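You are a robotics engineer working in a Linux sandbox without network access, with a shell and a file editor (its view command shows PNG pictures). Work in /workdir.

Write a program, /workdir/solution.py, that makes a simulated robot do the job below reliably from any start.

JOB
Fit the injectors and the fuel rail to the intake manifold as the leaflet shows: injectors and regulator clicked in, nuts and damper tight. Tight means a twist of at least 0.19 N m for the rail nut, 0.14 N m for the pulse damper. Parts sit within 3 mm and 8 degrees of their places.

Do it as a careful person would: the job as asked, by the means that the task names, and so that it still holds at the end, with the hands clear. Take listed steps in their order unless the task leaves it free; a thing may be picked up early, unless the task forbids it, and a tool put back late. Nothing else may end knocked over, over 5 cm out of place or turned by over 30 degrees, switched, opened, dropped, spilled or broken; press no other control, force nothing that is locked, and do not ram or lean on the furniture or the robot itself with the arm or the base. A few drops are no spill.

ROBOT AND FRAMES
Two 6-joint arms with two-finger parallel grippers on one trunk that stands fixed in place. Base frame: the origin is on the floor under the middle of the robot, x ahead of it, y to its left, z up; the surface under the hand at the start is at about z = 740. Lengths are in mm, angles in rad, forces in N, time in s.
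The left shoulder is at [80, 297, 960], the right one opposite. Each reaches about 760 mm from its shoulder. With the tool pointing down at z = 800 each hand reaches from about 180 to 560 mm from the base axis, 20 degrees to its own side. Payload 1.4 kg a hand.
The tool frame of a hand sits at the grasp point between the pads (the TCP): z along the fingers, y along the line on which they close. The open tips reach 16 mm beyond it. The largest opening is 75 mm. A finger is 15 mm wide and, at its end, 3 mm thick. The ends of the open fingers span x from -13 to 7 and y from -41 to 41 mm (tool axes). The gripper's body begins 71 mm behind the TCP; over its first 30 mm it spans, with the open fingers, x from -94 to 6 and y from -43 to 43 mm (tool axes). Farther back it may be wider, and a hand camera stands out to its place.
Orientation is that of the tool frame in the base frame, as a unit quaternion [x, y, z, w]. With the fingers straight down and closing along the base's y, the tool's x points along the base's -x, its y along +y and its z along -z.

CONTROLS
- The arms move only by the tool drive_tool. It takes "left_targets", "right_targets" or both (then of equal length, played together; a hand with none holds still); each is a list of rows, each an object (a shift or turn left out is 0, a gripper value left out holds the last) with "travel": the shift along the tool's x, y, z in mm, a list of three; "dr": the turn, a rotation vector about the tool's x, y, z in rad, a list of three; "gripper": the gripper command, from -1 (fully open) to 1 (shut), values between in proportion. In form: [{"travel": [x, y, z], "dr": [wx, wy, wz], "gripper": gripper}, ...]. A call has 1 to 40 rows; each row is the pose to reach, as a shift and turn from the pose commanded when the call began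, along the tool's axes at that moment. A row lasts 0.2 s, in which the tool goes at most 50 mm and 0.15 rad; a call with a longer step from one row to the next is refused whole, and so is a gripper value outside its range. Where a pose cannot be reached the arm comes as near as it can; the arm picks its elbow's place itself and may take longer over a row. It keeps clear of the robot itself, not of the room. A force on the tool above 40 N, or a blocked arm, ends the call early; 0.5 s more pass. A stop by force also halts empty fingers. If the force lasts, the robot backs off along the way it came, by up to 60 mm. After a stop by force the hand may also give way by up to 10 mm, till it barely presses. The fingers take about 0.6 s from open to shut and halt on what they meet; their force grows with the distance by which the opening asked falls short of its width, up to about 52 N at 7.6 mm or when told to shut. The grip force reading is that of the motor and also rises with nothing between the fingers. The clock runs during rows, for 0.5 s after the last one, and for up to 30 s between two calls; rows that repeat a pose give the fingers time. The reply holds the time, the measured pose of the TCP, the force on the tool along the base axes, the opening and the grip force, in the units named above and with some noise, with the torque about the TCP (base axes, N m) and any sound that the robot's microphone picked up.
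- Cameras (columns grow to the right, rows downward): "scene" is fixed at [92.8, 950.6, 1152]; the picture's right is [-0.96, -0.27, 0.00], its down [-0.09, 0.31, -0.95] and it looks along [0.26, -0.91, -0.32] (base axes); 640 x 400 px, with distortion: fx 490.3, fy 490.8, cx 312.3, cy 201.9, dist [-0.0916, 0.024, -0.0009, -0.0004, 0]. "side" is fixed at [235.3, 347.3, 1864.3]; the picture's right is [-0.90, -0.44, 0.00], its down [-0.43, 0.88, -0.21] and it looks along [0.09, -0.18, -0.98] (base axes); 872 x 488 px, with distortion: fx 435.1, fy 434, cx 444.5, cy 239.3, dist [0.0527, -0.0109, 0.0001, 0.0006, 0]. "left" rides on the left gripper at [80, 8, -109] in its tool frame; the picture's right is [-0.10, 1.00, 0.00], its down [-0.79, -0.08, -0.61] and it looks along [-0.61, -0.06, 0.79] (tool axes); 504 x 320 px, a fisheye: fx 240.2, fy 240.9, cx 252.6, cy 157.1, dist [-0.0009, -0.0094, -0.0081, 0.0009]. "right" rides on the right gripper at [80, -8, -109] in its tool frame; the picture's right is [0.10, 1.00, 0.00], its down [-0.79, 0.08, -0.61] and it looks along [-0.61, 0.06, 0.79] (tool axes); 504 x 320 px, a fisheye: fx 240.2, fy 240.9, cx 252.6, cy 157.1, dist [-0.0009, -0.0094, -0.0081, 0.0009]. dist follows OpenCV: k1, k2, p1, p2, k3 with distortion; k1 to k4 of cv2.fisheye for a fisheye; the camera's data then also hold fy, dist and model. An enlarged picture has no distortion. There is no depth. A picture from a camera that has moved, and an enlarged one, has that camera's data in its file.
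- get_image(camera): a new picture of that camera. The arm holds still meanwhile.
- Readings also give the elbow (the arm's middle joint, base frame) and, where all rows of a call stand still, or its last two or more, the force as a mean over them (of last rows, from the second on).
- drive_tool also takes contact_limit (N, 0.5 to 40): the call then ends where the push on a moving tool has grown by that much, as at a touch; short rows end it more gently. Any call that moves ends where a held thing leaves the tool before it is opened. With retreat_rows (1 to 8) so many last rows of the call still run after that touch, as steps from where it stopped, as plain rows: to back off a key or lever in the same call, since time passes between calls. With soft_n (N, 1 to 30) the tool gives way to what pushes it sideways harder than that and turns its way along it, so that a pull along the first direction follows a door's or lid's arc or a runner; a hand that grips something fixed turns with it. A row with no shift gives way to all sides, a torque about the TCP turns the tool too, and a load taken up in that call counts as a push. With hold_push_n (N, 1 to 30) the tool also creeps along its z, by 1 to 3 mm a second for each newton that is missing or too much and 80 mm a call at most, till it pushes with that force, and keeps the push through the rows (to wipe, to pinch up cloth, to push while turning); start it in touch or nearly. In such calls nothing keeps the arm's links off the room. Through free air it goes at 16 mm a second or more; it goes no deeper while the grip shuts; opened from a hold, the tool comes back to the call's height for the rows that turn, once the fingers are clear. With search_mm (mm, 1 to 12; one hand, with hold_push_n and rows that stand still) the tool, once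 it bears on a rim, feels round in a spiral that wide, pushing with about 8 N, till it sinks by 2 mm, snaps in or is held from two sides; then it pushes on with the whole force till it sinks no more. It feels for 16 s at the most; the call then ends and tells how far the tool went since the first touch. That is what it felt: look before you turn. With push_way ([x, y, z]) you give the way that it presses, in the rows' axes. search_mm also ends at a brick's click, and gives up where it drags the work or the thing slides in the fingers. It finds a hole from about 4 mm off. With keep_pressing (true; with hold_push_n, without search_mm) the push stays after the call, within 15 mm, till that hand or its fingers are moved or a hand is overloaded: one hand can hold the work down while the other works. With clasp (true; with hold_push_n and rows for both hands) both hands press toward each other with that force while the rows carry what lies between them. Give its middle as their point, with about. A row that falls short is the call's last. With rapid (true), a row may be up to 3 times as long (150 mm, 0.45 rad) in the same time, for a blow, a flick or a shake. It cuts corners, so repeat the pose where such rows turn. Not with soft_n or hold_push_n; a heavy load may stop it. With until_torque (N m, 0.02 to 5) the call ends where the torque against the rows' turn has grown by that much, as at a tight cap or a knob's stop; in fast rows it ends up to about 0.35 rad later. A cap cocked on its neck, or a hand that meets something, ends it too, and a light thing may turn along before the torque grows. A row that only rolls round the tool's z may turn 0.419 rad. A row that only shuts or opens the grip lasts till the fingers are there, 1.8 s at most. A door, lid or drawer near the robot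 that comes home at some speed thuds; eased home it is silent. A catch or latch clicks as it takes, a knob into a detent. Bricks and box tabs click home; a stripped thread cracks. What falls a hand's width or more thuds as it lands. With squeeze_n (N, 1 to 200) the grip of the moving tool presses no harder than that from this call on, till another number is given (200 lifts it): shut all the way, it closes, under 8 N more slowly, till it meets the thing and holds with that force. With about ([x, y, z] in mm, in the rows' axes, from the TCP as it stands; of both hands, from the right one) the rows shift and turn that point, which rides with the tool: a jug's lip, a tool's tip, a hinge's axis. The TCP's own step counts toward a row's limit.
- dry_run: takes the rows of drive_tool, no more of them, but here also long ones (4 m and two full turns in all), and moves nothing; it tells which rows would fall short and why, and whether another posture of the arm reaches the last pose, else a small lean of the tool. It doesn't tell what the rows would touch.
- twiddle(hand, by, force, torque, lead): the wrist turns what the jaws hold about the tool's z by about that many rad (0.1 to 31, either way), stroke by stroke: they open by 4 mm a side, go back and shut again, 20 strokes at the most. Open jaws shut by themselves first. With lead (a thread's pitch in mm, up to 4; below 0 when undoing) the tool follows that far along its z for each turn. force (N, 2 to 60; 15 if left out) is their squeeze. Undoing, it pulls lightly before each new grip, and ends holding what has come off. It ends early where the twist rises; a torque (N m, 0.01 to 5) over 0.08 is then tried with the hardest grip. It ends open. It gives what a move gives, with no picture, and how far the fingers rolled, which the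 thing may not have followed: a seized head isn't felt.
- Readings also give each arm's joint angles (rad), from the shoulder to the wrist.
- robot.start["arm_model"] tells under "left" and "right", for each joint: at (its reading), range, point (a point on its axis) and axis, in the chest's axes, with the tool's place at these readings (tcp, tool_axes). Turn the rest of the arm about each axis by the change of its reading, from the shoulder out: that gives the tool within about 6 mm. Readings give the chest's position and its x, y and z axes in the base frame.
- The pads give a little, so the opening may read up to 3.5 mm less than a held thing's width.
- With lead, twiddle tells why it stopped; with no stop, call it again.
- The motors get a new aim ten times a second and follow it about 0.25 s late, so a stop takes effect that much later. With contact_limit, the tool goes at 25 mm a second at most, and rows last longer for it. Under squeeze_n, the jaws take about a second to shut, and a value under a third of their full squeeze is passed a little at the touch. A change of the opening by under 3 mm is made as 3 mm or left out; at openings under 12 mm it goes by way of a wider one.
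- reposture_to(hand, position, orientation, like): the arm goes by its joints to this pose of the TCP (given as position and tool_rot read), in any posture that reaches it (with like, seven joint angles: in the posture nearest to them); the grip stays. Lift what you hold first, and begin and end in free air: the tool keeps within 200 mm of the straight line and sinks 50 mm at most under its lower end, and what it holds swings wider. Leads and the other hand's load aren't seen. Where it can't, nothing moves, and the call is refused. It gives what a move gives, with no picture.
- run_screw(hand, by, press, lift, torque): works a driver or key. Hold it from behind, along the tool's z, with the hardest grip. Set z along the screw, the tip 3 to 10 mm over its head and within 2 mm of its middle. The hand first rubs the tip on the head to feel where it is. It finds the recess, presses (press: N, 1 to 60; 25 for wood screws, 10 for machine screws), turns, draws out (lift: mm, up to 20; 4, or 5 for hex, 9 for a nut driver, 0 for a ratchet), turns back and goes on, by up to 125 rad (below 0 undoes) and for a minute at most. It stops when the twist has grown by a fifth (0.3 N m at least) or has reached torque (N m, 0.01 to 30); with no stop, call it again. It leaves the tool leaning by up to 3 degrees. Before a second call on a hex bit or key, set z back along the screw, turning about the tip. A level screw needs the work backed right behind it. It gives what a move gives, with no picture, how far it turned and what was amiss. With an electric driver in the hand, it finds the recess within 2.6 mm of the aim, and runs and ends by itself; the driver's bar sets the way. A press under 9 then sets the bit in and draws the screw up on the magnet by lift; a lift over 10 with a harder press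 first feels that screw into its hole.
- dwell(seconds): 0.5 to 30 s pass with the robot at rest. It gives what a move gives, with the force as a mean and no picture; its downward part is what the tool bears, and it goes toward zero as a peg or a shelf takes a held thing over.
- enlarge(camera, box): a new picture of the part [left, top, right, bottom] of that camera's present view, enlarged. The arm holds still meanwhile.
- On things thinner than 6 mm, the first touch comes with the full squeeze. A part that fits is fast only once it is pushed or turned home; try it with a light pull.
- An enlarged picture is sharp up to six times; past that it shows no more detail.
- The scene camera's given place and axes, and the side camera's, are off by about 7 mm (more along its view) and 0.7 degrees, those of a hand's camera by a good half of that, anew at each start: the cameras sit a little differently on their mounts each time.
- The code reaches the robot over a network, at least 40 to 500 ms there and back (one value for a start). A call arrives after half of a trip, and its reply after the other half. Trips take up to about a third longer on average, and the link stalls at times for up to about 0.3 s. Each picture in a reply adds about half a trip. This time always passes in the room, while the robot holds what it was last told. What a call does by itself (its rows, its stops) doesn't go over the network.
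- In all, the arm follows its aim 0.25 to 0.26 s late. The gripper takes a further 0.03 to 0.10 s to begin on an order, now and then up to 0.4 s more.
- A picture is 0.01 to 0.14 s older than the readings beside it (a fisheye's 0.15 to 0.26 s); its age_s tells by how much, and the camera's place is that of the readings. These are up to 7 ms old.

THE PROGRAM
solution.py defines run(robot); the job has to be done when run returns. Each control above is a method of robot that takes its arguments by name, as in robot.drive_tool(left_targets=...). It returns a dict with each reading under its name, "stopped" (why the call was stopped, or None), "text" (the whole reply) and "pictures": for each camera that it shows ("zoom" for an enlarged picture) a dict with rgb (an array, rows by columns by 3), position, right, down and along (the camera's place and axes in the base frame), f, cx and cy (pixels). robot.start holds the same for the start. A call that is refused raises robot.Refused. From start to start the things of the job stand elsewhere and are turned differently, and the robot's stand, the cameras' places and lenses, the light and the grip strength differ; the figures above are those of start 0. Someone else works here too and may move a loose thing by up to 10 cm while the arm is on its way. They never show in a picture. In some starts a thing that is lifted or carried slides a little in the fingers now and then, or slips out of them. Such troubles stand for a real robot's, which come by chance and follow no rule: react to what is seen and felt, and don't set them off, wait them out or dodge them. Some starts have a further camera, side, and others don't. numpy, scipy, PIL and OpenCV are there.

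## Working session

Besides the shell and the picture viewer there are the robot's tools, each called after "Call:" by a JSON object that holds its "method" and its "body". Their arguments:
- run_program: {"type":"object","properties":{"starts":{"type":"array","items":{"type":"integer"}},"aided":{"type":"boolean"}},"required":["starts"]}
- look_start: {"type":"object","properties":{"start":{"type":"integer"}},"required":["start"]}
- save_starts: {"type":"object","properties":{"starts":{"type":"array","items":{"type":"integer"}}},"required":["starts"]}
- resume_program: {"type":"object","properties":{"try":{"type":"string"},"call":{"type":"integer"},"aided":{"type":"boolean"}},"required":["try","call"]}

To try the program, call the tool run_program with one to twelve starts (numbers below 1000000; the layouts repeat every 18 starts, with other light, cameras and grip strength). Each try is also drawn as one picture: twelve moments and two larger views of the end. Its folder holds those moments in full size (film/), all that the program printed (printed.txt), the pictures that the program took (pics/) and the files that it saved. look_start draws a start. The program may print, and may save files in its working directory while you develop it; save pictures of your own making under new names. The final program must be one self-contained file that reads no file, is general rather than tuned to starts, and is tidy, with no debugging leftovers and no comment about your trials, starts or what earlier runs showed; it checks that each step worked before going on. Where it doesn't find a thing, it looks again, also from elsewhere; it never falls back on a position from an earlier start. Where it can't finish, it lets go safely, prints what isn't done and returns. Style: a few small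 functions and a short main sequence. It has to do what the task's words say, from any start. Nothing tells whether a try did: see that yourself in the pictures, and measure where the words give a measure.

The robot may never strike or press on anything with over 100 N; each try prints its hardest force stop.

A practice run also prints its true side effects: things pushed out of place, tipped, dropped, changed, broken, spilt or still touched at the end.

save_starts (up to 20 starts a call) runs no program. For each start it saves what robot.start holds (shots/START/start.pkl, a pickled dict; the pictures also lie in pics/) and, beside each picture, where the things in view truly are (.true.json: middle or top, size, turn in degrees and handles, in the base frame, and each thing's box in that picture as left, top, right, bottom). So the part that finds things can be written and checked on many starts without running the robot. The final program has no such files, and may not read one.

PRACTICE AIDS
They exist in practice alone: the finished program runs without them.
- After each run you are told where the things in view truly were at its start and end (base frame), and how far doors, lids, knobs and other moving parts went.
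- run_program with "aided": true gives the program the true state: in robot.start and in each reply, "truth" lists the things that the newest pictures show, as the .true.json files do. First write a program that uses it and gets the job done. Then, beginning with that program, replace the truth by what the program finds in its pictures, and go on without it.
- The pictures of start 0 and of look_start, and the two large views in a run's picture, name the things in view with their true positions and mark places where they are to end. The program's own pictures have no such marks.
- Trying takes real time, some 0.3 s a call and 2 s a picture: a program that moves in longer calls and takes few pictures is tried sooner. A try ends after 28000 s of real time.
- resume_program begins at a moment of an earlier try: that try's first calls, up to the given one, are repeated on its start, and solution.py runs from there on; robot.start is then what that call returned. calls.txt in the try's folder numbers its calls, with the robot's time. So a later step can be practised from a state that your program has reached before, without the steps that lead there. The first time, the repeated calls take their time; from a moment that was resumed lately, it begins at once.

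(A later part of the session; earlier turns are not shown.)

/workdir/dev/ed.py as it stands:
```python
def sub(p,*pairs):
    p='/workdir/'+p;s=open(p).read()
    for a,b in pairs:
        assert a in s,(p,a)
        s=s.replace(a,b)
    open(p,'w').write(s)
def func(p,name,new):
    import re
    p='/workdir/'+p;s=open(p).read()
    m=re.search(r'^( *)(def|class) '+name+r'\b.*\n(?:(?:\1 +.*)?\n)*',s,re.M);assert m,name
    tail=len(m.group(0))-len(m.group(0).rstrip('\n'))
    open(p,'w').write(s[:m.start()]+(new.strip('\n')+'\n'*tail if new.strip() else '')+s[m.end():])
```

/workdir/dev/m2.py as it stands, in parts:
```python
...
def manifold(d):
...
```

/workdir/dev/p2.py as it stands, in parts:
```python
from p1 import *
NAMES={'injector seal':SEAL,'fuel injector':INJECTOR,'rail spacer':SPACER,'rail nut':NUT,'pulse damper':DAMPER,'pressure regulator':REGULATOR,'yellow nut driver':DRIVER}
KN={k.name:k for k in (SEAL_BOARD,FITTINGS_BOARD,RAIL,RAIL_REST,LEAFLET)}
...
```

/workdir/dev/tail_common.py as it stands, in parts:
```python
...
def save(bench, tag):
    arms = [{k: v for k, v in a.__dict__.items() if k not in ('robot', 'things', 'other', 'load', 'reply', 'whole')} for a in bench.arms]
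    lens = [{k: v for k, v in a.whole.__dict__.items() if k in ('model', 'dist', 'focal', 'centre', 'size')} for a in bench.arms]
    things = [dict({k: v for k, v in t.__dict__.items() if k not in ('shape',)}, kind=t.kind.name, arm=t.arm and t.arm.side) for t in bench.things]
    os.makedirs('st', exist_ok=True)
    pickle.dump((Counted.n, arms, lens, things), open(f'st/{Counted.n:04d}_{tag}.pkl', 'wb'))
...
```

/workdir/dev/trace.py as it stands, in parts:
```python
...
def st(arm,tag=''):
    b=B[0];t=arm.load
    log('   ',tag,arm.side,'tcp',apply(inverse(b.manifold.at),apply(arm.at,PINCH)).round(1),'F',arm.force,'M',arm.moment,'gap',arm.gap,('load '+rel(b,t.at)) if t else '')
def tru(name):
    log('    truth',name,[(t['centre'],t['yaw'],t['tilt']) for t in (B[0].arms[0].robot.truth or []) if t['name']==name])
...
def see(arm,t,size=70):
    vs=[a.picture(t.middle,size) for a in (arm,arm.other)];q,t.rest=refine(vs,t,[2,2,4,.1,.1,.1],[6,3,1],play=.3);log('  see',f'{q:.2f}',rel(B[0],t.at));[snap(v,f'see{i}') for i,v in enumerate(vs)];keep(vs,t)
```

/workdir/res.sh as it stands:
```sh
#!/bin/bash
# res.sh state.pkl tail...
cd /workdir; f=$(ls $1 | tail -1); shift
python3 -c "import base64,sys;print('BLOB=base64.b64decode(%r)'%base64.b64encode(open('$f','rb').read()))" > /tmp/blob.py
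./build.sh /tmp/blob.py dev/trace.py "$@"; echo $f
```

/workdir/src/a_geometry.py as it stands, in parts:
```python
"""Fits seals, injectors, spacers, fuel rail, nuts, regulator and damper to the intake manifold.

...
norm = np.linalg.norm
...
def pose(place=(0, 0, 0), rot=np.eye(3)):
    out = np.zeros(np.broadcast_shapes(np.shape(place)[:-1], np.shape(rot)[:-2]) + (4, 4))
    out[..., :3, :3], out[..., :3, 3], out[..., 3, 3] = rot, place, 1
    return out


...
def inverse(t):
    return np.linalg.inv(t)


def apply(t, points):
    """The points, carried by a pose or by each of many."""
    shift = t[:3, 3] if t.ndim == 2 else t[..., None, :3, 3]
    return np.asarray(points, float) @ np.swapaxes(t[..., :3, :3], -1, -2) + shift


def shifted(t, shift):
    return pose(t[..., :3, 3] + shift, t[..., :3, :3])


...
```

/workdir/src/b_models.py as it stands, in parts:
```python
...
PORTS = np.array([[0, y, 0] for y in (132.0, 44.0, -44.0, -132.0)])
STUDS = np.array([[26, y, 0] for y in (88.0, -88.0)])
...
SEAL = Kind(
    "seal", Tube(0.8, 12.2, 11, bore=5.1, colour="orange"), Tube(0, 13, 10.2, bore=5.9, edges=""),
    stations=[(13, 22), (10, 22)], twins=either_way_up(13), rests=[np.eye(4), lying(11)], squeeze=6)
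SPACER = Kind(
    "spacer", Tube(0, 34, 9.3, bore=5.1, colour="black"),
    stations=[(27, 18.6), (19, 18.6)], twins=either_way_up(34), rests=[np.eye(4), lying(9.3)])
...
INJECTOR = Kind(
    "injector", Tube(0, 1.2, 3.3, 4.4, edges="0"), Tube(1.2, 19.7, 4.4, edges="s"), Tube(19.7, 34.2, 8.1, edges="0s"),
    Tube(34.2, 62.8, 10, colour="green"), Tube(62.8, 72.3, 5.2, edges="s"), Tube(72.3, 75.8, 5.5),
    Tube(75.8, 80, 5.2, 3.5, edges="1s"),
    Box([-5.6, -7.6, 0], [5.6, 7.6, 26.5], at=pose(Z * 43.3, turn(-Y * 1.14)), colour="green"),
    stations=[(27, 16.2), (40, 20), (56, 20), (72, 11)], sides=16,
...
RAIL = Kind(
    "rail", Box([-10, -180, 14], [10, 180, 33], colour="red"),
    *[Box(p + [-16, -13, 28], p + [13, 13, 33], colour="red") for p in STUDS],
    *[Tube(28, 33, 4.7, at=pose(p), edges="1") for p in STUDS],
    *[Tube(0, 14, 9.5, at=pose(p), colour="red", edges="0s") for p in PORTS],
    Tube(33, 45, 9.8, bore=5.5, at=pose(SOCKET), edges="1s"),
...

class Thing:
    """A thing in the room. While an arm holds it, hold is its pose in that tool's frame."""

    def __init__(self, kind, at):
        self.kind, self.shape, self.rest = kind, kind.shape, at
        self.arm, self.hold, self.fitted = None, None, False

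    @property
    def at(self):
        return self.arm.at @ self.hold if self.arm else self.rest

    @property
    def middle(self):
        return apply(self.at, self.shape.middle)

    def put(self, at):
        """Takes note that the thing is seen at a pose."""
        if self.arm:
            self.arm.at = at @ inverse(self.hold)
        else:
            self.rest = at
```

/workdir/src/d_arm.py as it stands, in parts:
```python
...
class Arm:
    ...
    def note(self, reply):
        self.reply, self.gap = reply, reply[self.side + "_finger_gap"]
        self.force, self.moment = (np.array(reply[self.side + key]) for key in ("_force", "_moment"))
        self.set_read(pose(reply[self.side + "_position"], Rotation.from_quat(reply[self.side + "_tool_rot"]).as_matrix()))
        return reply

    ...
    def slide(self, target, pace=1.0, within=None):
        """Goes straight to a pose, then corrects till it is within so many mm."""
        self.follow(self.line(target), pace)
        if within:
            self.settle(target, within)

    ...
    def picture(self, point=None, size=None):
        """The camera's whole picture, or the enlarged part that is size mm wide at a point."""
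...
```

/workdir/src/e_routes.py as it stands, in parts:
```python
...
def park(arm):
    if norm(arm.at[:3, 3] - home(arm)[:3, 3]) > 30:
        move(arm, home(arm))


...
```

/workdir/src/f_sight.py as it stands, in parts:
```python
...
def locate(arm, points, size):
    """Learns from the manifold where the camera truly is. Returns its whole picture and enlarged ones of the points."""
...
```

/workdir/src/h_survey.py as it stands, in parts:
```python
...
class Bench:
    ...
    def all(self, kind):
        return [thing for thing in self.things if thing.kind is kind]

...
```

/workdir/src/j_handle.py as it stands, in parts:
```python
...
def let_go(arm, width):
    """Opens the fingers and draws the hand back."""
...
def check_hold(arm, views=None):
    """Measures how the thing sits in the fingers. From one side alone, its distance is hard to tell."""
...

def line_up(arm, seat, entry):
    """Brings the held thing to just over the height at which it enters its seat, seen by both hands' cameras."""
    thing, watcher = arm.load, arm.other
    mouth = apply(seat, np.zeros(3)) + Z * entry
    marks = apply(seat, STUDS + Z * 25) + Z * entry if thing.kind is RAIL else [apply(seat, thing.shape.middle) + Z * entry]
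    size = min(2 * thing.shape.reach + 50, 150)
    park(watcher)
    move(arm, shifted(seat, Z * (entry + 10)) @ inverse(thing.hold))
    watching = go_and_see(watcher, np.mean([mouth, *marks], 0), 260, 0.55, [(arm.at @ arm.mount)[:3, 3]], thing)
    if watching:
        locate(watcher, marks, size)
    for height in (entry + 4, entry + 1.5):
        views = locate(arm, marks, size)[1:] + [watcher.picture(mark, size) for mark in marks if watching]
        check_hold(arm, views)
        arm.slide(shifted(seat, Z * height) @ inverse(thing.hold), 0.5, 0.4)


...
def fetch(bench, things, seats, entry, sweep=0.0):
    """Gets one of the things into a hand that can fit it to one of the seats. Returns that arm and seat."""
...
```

```bash
cd /workdir; cat runs/014_start0/log.txt | cut -c1-200
```

```text
[ 129     3] grip left seal h13 t0.00 [ 25.5 299.8  24.4] z[-0.01 -0.    1.  ] x[-1.   -0.   -0.01]
[ 134     8]   look left seal 0.81 moved [-1.1 -0.3  2. ] [ 24.3 299.5  26.4] z[-0.  0.  1.] x[-1.  0. -0.]
[ 138    10]   look left seal 0.81 moved [-0.3  0.7  0.1] [ 24.1 300.1  26.5] z[0. 0. 1.] x[-1.  0.  0.]
[ 142    12]     gripped left tcp [ 24.4 299.6  38.9] F [ 0.2 -0.1  1.1] M [0.02 0.   0.01] gap 20.0 
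[ 145    15]   hold left 0.73 [ 0.   0.4 -0.9  0.6 -0.   0.4] gap 20.0
[ 151    25]   locate right 0.72 [-1.   1.  -0.9]
[ 154    28]   locate left 0.76 [ 1.9  0.2 -1.1]
[ 155    29]   hold left 0.64 [-0.2 -1.6  2.3 -1.1  0.3 -0. ] gap 20.0
[ 163    36]   locate left 0.76 [-0.3  0.1 -0.5]
[ 164    37]   hold left 0.62 [ 0.  -0.  -0.  -0.1  0.3  0. ] gap 20.0
[ 168    41]     lined left tcp [  0.8 133.   60.1] F [-0.7  0.7 -0.3] M [ 0.02 -0.03  0.01] gap 20.0 load [  0.  132.3  48.5] z[0. 0. 1.] x[ 0.7  -0.71 -0.  ]
[ 169    42]     p4 left tcp [  0.2 132.3  56.6] F [-5.2  1.9  1.5] M [-0.01  0.01 -0.03] gap 20.0 load [ -0.6 131.6  44.9] z[0. 0. 1.] x[ 0.7  -0.71 -0.  ]
[ 170    44]     soft left tcp [  0.3 132.4  56.8] F [-2.1  0.4  0.2] M [ 0.01 -0.01  0.04] gap 20.0 load [ -0.5 131.7  45.1] z[0. 0. 1.] x[ 0.7  -0.71 -0.  ]
[ 174    47]   see 0.77 [  1.  132.6  43. ] z[0.06 0.12 0.99] x[ 0.71 -0.71  0.04]
[ 174    47]     truth injector seal [([427.0, 391.0, 772.0], -90.0, 0), ([452.0, 359.0, 772.0], -90.0, 0), ([428.0, 327.0, 772.0], -90.0, 0), ([425.0, 132.0, 791.0], 50.0, 9)]
[ 175    51] grip left seal h13 t0.00 [ 24.4 363.6  24.7] z[-0.01 -0.01  1.  ] x[-1.   -0.   -0.01]
[ 180    55]   look left seal 0.81 moved [-0.8  1.7  2.4] [ 23.7 365.3  27.1] z[-0. -0.  1.] x[-1. -0. -0.]
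[ 184    57]   look left seal 0.81 moved [-0.2  0.2  0. ] [ 23.4 365.4  27.2] z[-0.  0.  1.] x[-1. -0. -0.]
[ 188    59]     gripped left tcp [ 22.4 365.1  39.4] F [0.1 0.5 0.2] M [0.01 0.02 0.01] gap 20.8 
[ 191    62]   hold left 0.77 [-0.2  1.1 -0.6  0.1  0.1  1.3] gap 20.8
[ 196    71]   locate right 0.72 [ 1.  -1.2 -2.2]
[ 199    74]   locate left 0.62 [-3.5 -1.7  0.4]
[ 200    75]   hold left 0.67 [ 0.6 -1.   1.5 -0.6 -2.   0. ] gap 20.8
[ 208    83]   locate left 0.63 [-0.8  0.7 -0.4]
[ 209    84]   hold left 0.63 [-0.1  0.7 -0.2  4.4  2.6  0.7] gap 20.8
[ 214    89]     lined left tcp [-0.3 44.1 60.9] F [ 2.5 -1.1 -0.2] M [ 0.01 -0.02  0.  ] gap 20.8 load [-0.6 44.4 48.6] z[0. 0. 1.] x[-0.7   0.71  0.  ]
[ 215    90]     p4 left tcp [ 0.6 43.7 57.2] F [ 1.7 -1.7 -0.5] M [ 0.05 -0.01  0.06] gap 20.8 load [ 0.3 44.  44.9] z[-0.  0.  1.] x[-0.7   0.71 -0.01]
[ 216    91]     p1 left tcp [ 0.5 43.9 55.9] F [ 0.  -0.3  1.3] M [0.02 0.01 0.04] gap 20.8 load [ 0.2 44.2 43.6] z[-0.  0.  1.] x[-0.7   0.71 -0.01]
[ 220    94]   see 0.74 [-0.6 43.2 43.3] z[-0.    0.01  1.  ] x[-0.7   0.71 -0.01]
[ 220    94]     truth injector seal [([427.0, 391.0, 772.0], -90.0, 0), ([425.0, 44.0, 789.0], -136.0, 0), ([428.0, 327.0, 772.0], -90.0, 0), ([425.0, 132.0, 791.0], 50.0, 9)]
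[ 221    97] grip left seal h13 t0.00 [  0.4 396.1  24.8] z[-0.03 -0.02  1.  ] x[-1.    0.02 -0.03]
[ 226   101]   look left seal 0.81 moved [-1.3 -0.6  2.2] [ -1.  395.5  27. ] z[-0.01 -0.02  1.  ] x[-1.    0.02 -0.01]
[ 230   104]   look left seal 0.81 moved [-0.4 -0.7 -0.2] [ -1.5 394.9  26.8] z[-0.01 -0.02  1.  ] x[-1.    0.01 -0.01]
[ 233   105]     gripped left tcp [ -0.8 394.5  39.5] F [-1.2 -0.4 -0.8] M [-0.01 -0.03  0.02] gap 20.8 
[ 236   108]   hold left 0.78 [-0.6 -0.2 -0.8 -0.2  0.3 -0.4] gap 20.8
[ 241   119]   locate right 0.70 [3.4 0.2 0.5]
[ 244   122]   locate left 0.58 [-0.3  2.1 -1.9]
[ 245   123]   hold left 0.70 [0.4 0.3 0.8 0.1 0.1 0. ] gap 20.8
[ 253   129]   locate left 0.59 [ 0.5  1.9 -0.3]
[ 254   130]   hold left 0.68 [ 0.  -0.1  0.1 -0.6 -0.1  0. ] gap 20.8
[ 259   134]     lined left tcp [ -0.6 -44.4  61. ] F [ 3.  -0.7  0.2] M [ 0.    0.05 -0.02] gap 20.8 load [ -0.4 -44.6  48.1] z[-0.  0.  1.] x[-0.86 -0.5  -0.  ]
[ 260   135]     p4 left tcp [  0.8 -44.8  57.5] F [-3.5  3.3  2.7] M [0.01 0.06 0.04] gap 20.8 load [  1.  -45.   44.6] z[-0.01  0.01  1.  ] x[-0.87 -0.5  -0.  ]
[ 264   138]   see 0.76 [ -1.3 -45.7  44.2] z[0.09 0.24 0.97] x[-0.86 -0.47  0.2 ]
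[ 264   139]     truth injector seal [([425.0, -45.0, 792.0], -60.0, 14), ([425.0, 44.0, 789.0], -136.0, 0), ([428.0, 327.0, 772.0], -90.0, 0), ([425.0, 132.0, 791.0], 50.0, 9)]
[ 265   141] grip left seal h13 t0.45 [  1.6 332.1  24.1] z[-0.04 -0.01  1.  ] x[-1.    0.02 -0.04]
[ 270   145]   look left seal 0.80 moved [-1.3 -0.8  2.7] [  0.1 331.4  26.8] z[-0.01 -0.02  1.  ] x[-1.    0.   -0.01]
[ 277   148]   look left seal 0.79 moved [ 0.  -0.4  0.6] [  0.1 331.   27.4] z[-0.01 -0.03  1.  ] x[-1.    0.   -0.01]
[ 281   150]     gripped left tcp [ -0.7 331.1  39.9] F [-0.4  0.4  0.2] M [-0.01 -0.01 -0.01] gap 20.5 
[ 284   153]   hold left 0.70 [-1.   0.1 -0.1 -0.   0.1 -0.1] gap 20.5
[ 290   164]   locate right 0.73 [ 0.4 -0.9 -1.4]
[ 293   168]   locate left 0.74 [-4.8  0.7 -3.1]
[ 294   169]   hold left 0.65 [ 2.1 -0.6  1.3 -1.5 -1.4 -0.5] gap 20.5
[ 302   176]   locate left 0.76 [ 0.2 -0.2  1. ]
[ 303   177]   hold left 0.64 [-0.   0.  -0.  -0.4  0.1 -0.1] gap 20.5
[ 308   181]     lined left tcp [  -0.4 -132.7   59.2] F [-4.4  6.   0.8] M [ 0.   -0.02 -0.06] gap 20.5 load [  -1.1 -132.1   47.2] z[ 0. -0.  1.] x[-0.87  0.5   0.  ]
[ 309   182]     p4 left tcp [   0.4 -133.9   55.4] F [0.4 0.2 2.6] M [0.04 0.01 0.  ] gap 20.5 load [  -0.3 -133.4   43.5] z[-0.  0.  1.] x[-0.86  0.5  -0.  ]
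[ 313   186]   see 0.75 [  -1.  -134.4   43.3] z[-0.  0.  1.] x[-0.87  0.5  -0.  ]
[ 313   186]     truth injector seal [([425.0, -45.0, 792.0], -60.0, 14), ([425.0, 44.0, 789.0], -136.0, 0), ([425.0, -133.0, 789.0], -120.0, 0), ([425.0, 132.0, 791.0], 50.0, 9)]
[ 314   195] grip left injector h27 t1.50 [-63.6 349.8  10.3] z[-0.23 -0.97  0.  ] x[-0.97  0.23  0.06]
[ 319   200]   look left injector 0.58 moved [0.3 0.1 1.4] [-63.2 350.   12. ] z[-0.23 -0.97  0.  ] x[-0.97  0.23  0.09]
[ 323   202]   look left injector 0.57 moved [-0.4  1.3  0.8] [-63.9 351.2  12.9] z[-0.22 -0.98  0.  ] x[-0.97  0.22  0.11]
[ 326   204]     gripped left tcp [-70.4 324.7  12.5] F [ 1.8 -0.6  1.3] M [-0.02  0.06  0.04] gap 15.9 
[ 329   207]   hold left 0.63 [ 0.1 -0.3  0.2 -0.3 -0.5  2.1] gap 15.9
[ 332   213]   hold left 0.60 [ 0.  -0.  -0.2 -0.5 -0.1 -1.6] gap 15.7
[ 332   213] grip right injector h72 t0.00 [ 41.   48.6 237.9] z[-0.8  -0.55  0.25] x[-0.51  0.39 -0.76]
[ 336   218]   look right injector 0.62 moved [-0.3 -1.6  2.7] [ 40.9  46.7 240.2] z[-0.8  -0.55  0.25] x[-0.5   0.38 -0.78]
[ 342   223]   look right injector 0.66 moved [ 1.1 -1.6 -0.1] [ 42.1  45.  240.3] z[-0.8  -0.54  0.25] x[-0.5   0.38 -0.78]
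[ 346   226]     gripped right tcp [-15.6   5.4 256.9] F [-0.3 -1.1  0.6] M [-0.03 -0.01  0.  ] gap 9.7 
[ 351   232]   hold right 0.56 [ 1.5 -0.9 -0.4  0.2 -0.8  0.3] gap 9.7
[ 357   243]   locate left 0.76 [-0.6  0.4 -1.5]
[ 360   246]   locate right 0.69 [-0.5 -0.1  0.4]
[ 361   248]   hold right 0.54 [ 1.6 -1.5  0.6 -0.9 -1.  -1.7] gap 9.7
[ 369   254]   locate right 0.69 [-0.7 -0.2 -0.6]
[ 370   255]   hold right 0.54 [ 0.4  0.1  0.1  0.2 -0.3 -0.1] gap 9.7
[ 375   258]     lined right tcp [ -1.4 -43.1 127.2] F [ 4.4  5.1 -0.6] M [ 0.    0.02 -0.01] gap 9.7 load [ -0.2 -44.7  55.4] z[-0.  0.  1.] x[1. 0. 0.]
[ 376   259]     p3 right tcp [ -1.3 -42.7 124.3] F [-1.5 -2.  -0.5] M [ 0.03 -0.01 -0.03] gap 9.7 load [ -0.  -44.2  52.5] z[-0. -0.  1.] x[ 1. -0.  0.]
[ 377   260]     p6 right tcp [ -1.1 -42.2 117.4] F [0.8 1.5 1.2] M [0.   0.03 0.  ] gap 9.7 load [  0.1 -43.7  45.6] z[-0. -0.  1.] x[ 1. -0.  0.]
[ 378   262]     p10 right tcp [ -1.  -42.2 108. ] F [-0.7  0.6  7.5] M [-0.02  0.14  0.01] gap 9.7 load [  0.1 -43.7  36.2] z[-0. -0.  1.] x[ 1. -0.  0.]
[ 379   262]     p15 right tcp [ -1.1 -42.5 106.4] F [-4.9  0.3 12.8] M [-0.02  0.15 -0.04] gap 9.7 load [  0.4 -44.2  34.6] z[-0.01  0.    1.  ] x[1.   0.   0.01]
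[ 380   263]    !! drive_tool None {} ['heard: snap']
[ 380   263]     p20 right tcp [ -1.5 -42.6 105. ] F [-3.1  2.2 19.3] M [-0.08  0.28 -0.03] gap 9.7 load [ -0.4 -44.5  33.2] z[-0.  0.  1.] x[1. 0. 0.]
[ 381   264]     p25 right tcp [ -1.5 -42.9 103.8] F [-5.7  0.5 24.2] M [-0.08  0.28 -0.01] gap 9.7 load [ -0.1 -44.9  32. ] z[-0.01  0.01  1.  ] x[ 1.   -0.    0.01]
[ 381   264] time_s: 581.3
left_position: [276.3, 72.8, 939.6]
left_tool_rot: [0.333, 0.818, -0.21, 0.419]
left_force: [0.2, -0.1, 0.8]
left_mean force: [0.28, -0.03, 0.1]
left_moment: [-0.01, -0.01, 0.02]
left_finger_gap: 29.7
left_grip_force: 0.0
left_joint angles: [0.77, -0.461, 0.0, 2.621, 0.007, 1.503, 0.033]
left_elbow: [-10.1, 368.1, 1196.0]
right_position: [424.0, -28.6, 859.6]
right_tool_rot: [0.935, -0.352, 0.015, -0.033]
right_force: [-5.7, 0.5, 24.2]
right_mean force: [-4.72, 1.47, 23.45]
right_moment: [-0.08, 0.28, -0.01]
right_finger_gap: 9.7
right_grip_force: 52.0
right_joint angles: [0.737, 0.682, 0.0, 1.393, 0.997, 1.567, -1.686]
right_elbow: [198.1, -175.0, 1165.2]
right joints allow a turn about the tool's z of: [3.84, -0.349]
chest position: [-0.3, 0.2, 960.1]
chest axes: [[1.0, 0.0, 0.0005], [0.0, 1.0, -0.0001], [-0.0005, 0.0001, 1.0]]
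[ 382   265]     p1 right tcp [ -1.3 -42.3 107. ] F [-6.4 -0.6  3.9] M [-0.11 -0.18  0.  ] gap 9.7 load [ -0.  -44.1  35.2] z[-0.  0.  1.] x[ 1. -0.  0.]
[ 386   268]   see 0.58 [ -0.4 -45.4  36.3] z[-0.    0.01  1.  ] x[1. 0. 0.]
[ 386   268]     truth fuel injector [([416.0, -44.0, 816.0], -89.0, 0), ([533.0, 253.0, 749.0], -42.0, 90), ([297.0, 401.0, 749.0], -86.0, 90), ([378.0, 73.0, 753.0], -173.0, 90)]
```

```bash
cd /workdir; cat > /tmp/e.py <<'EOF'
import sys;sys.path.insert(0,'dev')
from ed import *
func('src/d_arm.py','push','''
    def push(self, force, seconds=1.0, **options):
        """Creeps straight down, by about a mm a second for each newton that is missing. Tells whether it snapped."""
        rows = {self.side + "_targets": [{}] * int(np.clip(seconds * 5, 2, 40))}
        reply = self.robot.drive_tool(**rows, hold_push_n=force, push_way=(-self.at[2, :3]).tolist(), **options)
        return "heard: snap" in self.note(reply)["text"]
''')
sub('src/j_handle.py',('''    for height in (entry + 4, entry + 1.5):
        views = locate(arm, marks, size)[1:] + [watcher.picture(mark, size) for mark in marks if watching]
        check_hold(arm, views)
        arm.slide(shifted(seat, Z * height) @ inverse(thing.hold), 0.5, 0.4)
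''','''    for count, height in enumerate((5, 3, 2, 1.5, 1.5)):
        views = locate(arm, marks, size)[1:] + [watcher.picture(mark, size) for mark in marks if watching]
        check_hold(arm, views)
        if count and misfit(thing, seat) < 0.5 + 0.1 * count:
            break
        arm.slide(shifted(seat, Z * (entry + height)) @ inverse(thing.hold), 0.5, 0.5)
'''),('''def line_up(''','''def misfit(thing, seat):
    """How far the lower end of a thing is to the side of where it should be, over its seat."""
    points = PORTS if thing.kind is RAIL else np.zeros((1, 3))
    ends = [apply(at, points + thing.shape.middle * Z) - at[:3, 2] * at[2, 2] * thing.shape.middle[2] for at in (thing.at, seat)]
    return norm((ends[0] - ends[1])[:, :2], axis=1).max()


def line_up('''))
sub('src/b_models.py',('''class Thing:''','''class Thing:'''))
EOF
python3 /tmp/e.py
cat > dev/e2.py <<'EOF'
def put_in(b,kind,seats,entry,name,forces):
    seats=b.manifold.at@seats
    while len(seats):
        arm,seat=fetch(b,[t for t in b.all(kind) if not t.fitted],seats,entry);t=arm.load
        seats=seats[norm(seats[:,:2,3]-seat[:2,3],axis=1)>5];save(b,'fetched')
        line_up(arm,seat,entry);st(arm,'lined');save(b,'lined')
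        if entry>30: park(arm.other)
        arm.push(7,(entry+4)/7+.6);st(arm,'p7')
        for f in forces:
            s=arm.push(f);st(arm,f'p{f} {s}')
        arm.push(1);st(arm,'p1')
        let_go(arm,arm.width);t.fitted=True
        if entry<30 and kind is not RAIL: see(arm,t,2*t.shape.reach+50)
        else: t.rest=seat
        tru(name)
    save(b,kind.name)
def body(b):
    put_in(b,SEAL,pose(PORTS+Z*42.5),4.5,'injector seal',[])
    put_in(b,INJECTOR,pose(PORTS+Z*36),19.5,'fuel injector',[24])
    put_in(b,SPACER,pose(STUDS+Z*97),51,'rail spacer',[])
    put_in(b,RAIL,pose([Z*103]),17,'fuel rail',[12,18,24,30])
EOF
./res.sh 'runs/011_start0/st/*survey*' dev/e2.py
```

```text
1709 solution.py
runs/011_start0/st/0129_survey.pkl
```

Call:
{"method": "resume_program", "body": {"try": "011_start0", "call": 129, "aided": true}}

```text
start 0: the program ran to its end; ended at 1182 s after 707 calls; force stops 0; side effects: none; picture: runs/015_start0/film.png
truly, at the start (base frame, mm): injector seal middle [427.0, 391.0, 772.0], turned -90.0 degrees; injector seal middle [452.0, 359.0, 772.0], turned -90.0 degrees; injector seal middle [428.0, 327.0, 772.0], turned -90.0 degrees; injector seal middle [452.0, 295.0, 772.0], turned -90.0 degrees; rail spacer middle [319.0, -248.0, 783.0], turned -103.0 degrees; rail spacer middle [308.0, -297.0, 783.0], turned -103.0 degrees; fuel rail middle [314.0, 38.0, 777.0], turned -90.0 degrees; fuel injector middle [364.0, 306.0, 749.0], turned -13.0 degrees; fuel injector middle [533.0, 253.0, 749.0], turned -42.0 degrees; fuel injector middle [297.0, 401.0, 749.0], turned -86.0 degrees; fuel injector middle [378.0, 73.0, 753.0], turned -173.0 degrees; rail nut middle [377.0, -261.0, 771.0], turned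 -103.0 degrees; rail nut middle [366.0, -310.0, 771.0], turned -103.0 degrees; pressure regulator middle [573.0, -301.0, 758.0], turned 25.0 degrees; pulse damper middle [328.0, -346.0, 781.0], turned -103.0 degrees; yellow nut driver middle [441.0, -365.0, 808.0], turned -103.0 degrees
truly, at the end (base frame, mm): injector seal middle [425.0, -44.0, 789.0], turned -62.0 degrees; injector seal middle [425.0, 44.0, 789.0], turned -134.0 degrees; injector seal middle [425.0, -132.0, 789.0], turned -124.0 degrees; injector seal middle [425.0, 132.0, 789.0], turned 47.0 degrees; rail spacer middle [452.0, -88.0, 855.0], turned -57.0 degrees; rail spacer middle [451.0, 87.0, 855.0], turned 2.0 degrees; fuel rail middle [428.0, 0.0, 876.0], turned -90.0 degrees; fuel injector middle [416.0, -44.0, 816.0], turned -89.0 degrees; fuel injector middle [416.0, 44.0, 816.0], turned -92.0 degrees; fuel injector middle [416.0, -132.0, 816.0], turned -90.0 degrees; fuel injector middle [416.0, 132.0, 816.0], turned -90.0 degrees; rail nut middle [377.0, -261.0, 771.0], turned -103.0 degrees; rail nut middle [366.0, -310.0, 771.0], turned -103.0 degrees; pressure regulator middle [573.0, -301.0, 758.0], turned 25.0 degrees; pulse damper middle [328.0, -346.0, 781.0], turned -103.0 degrees; rail rest middle [300.0, 38.0, 754.0], turned -90.0 degrees
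```

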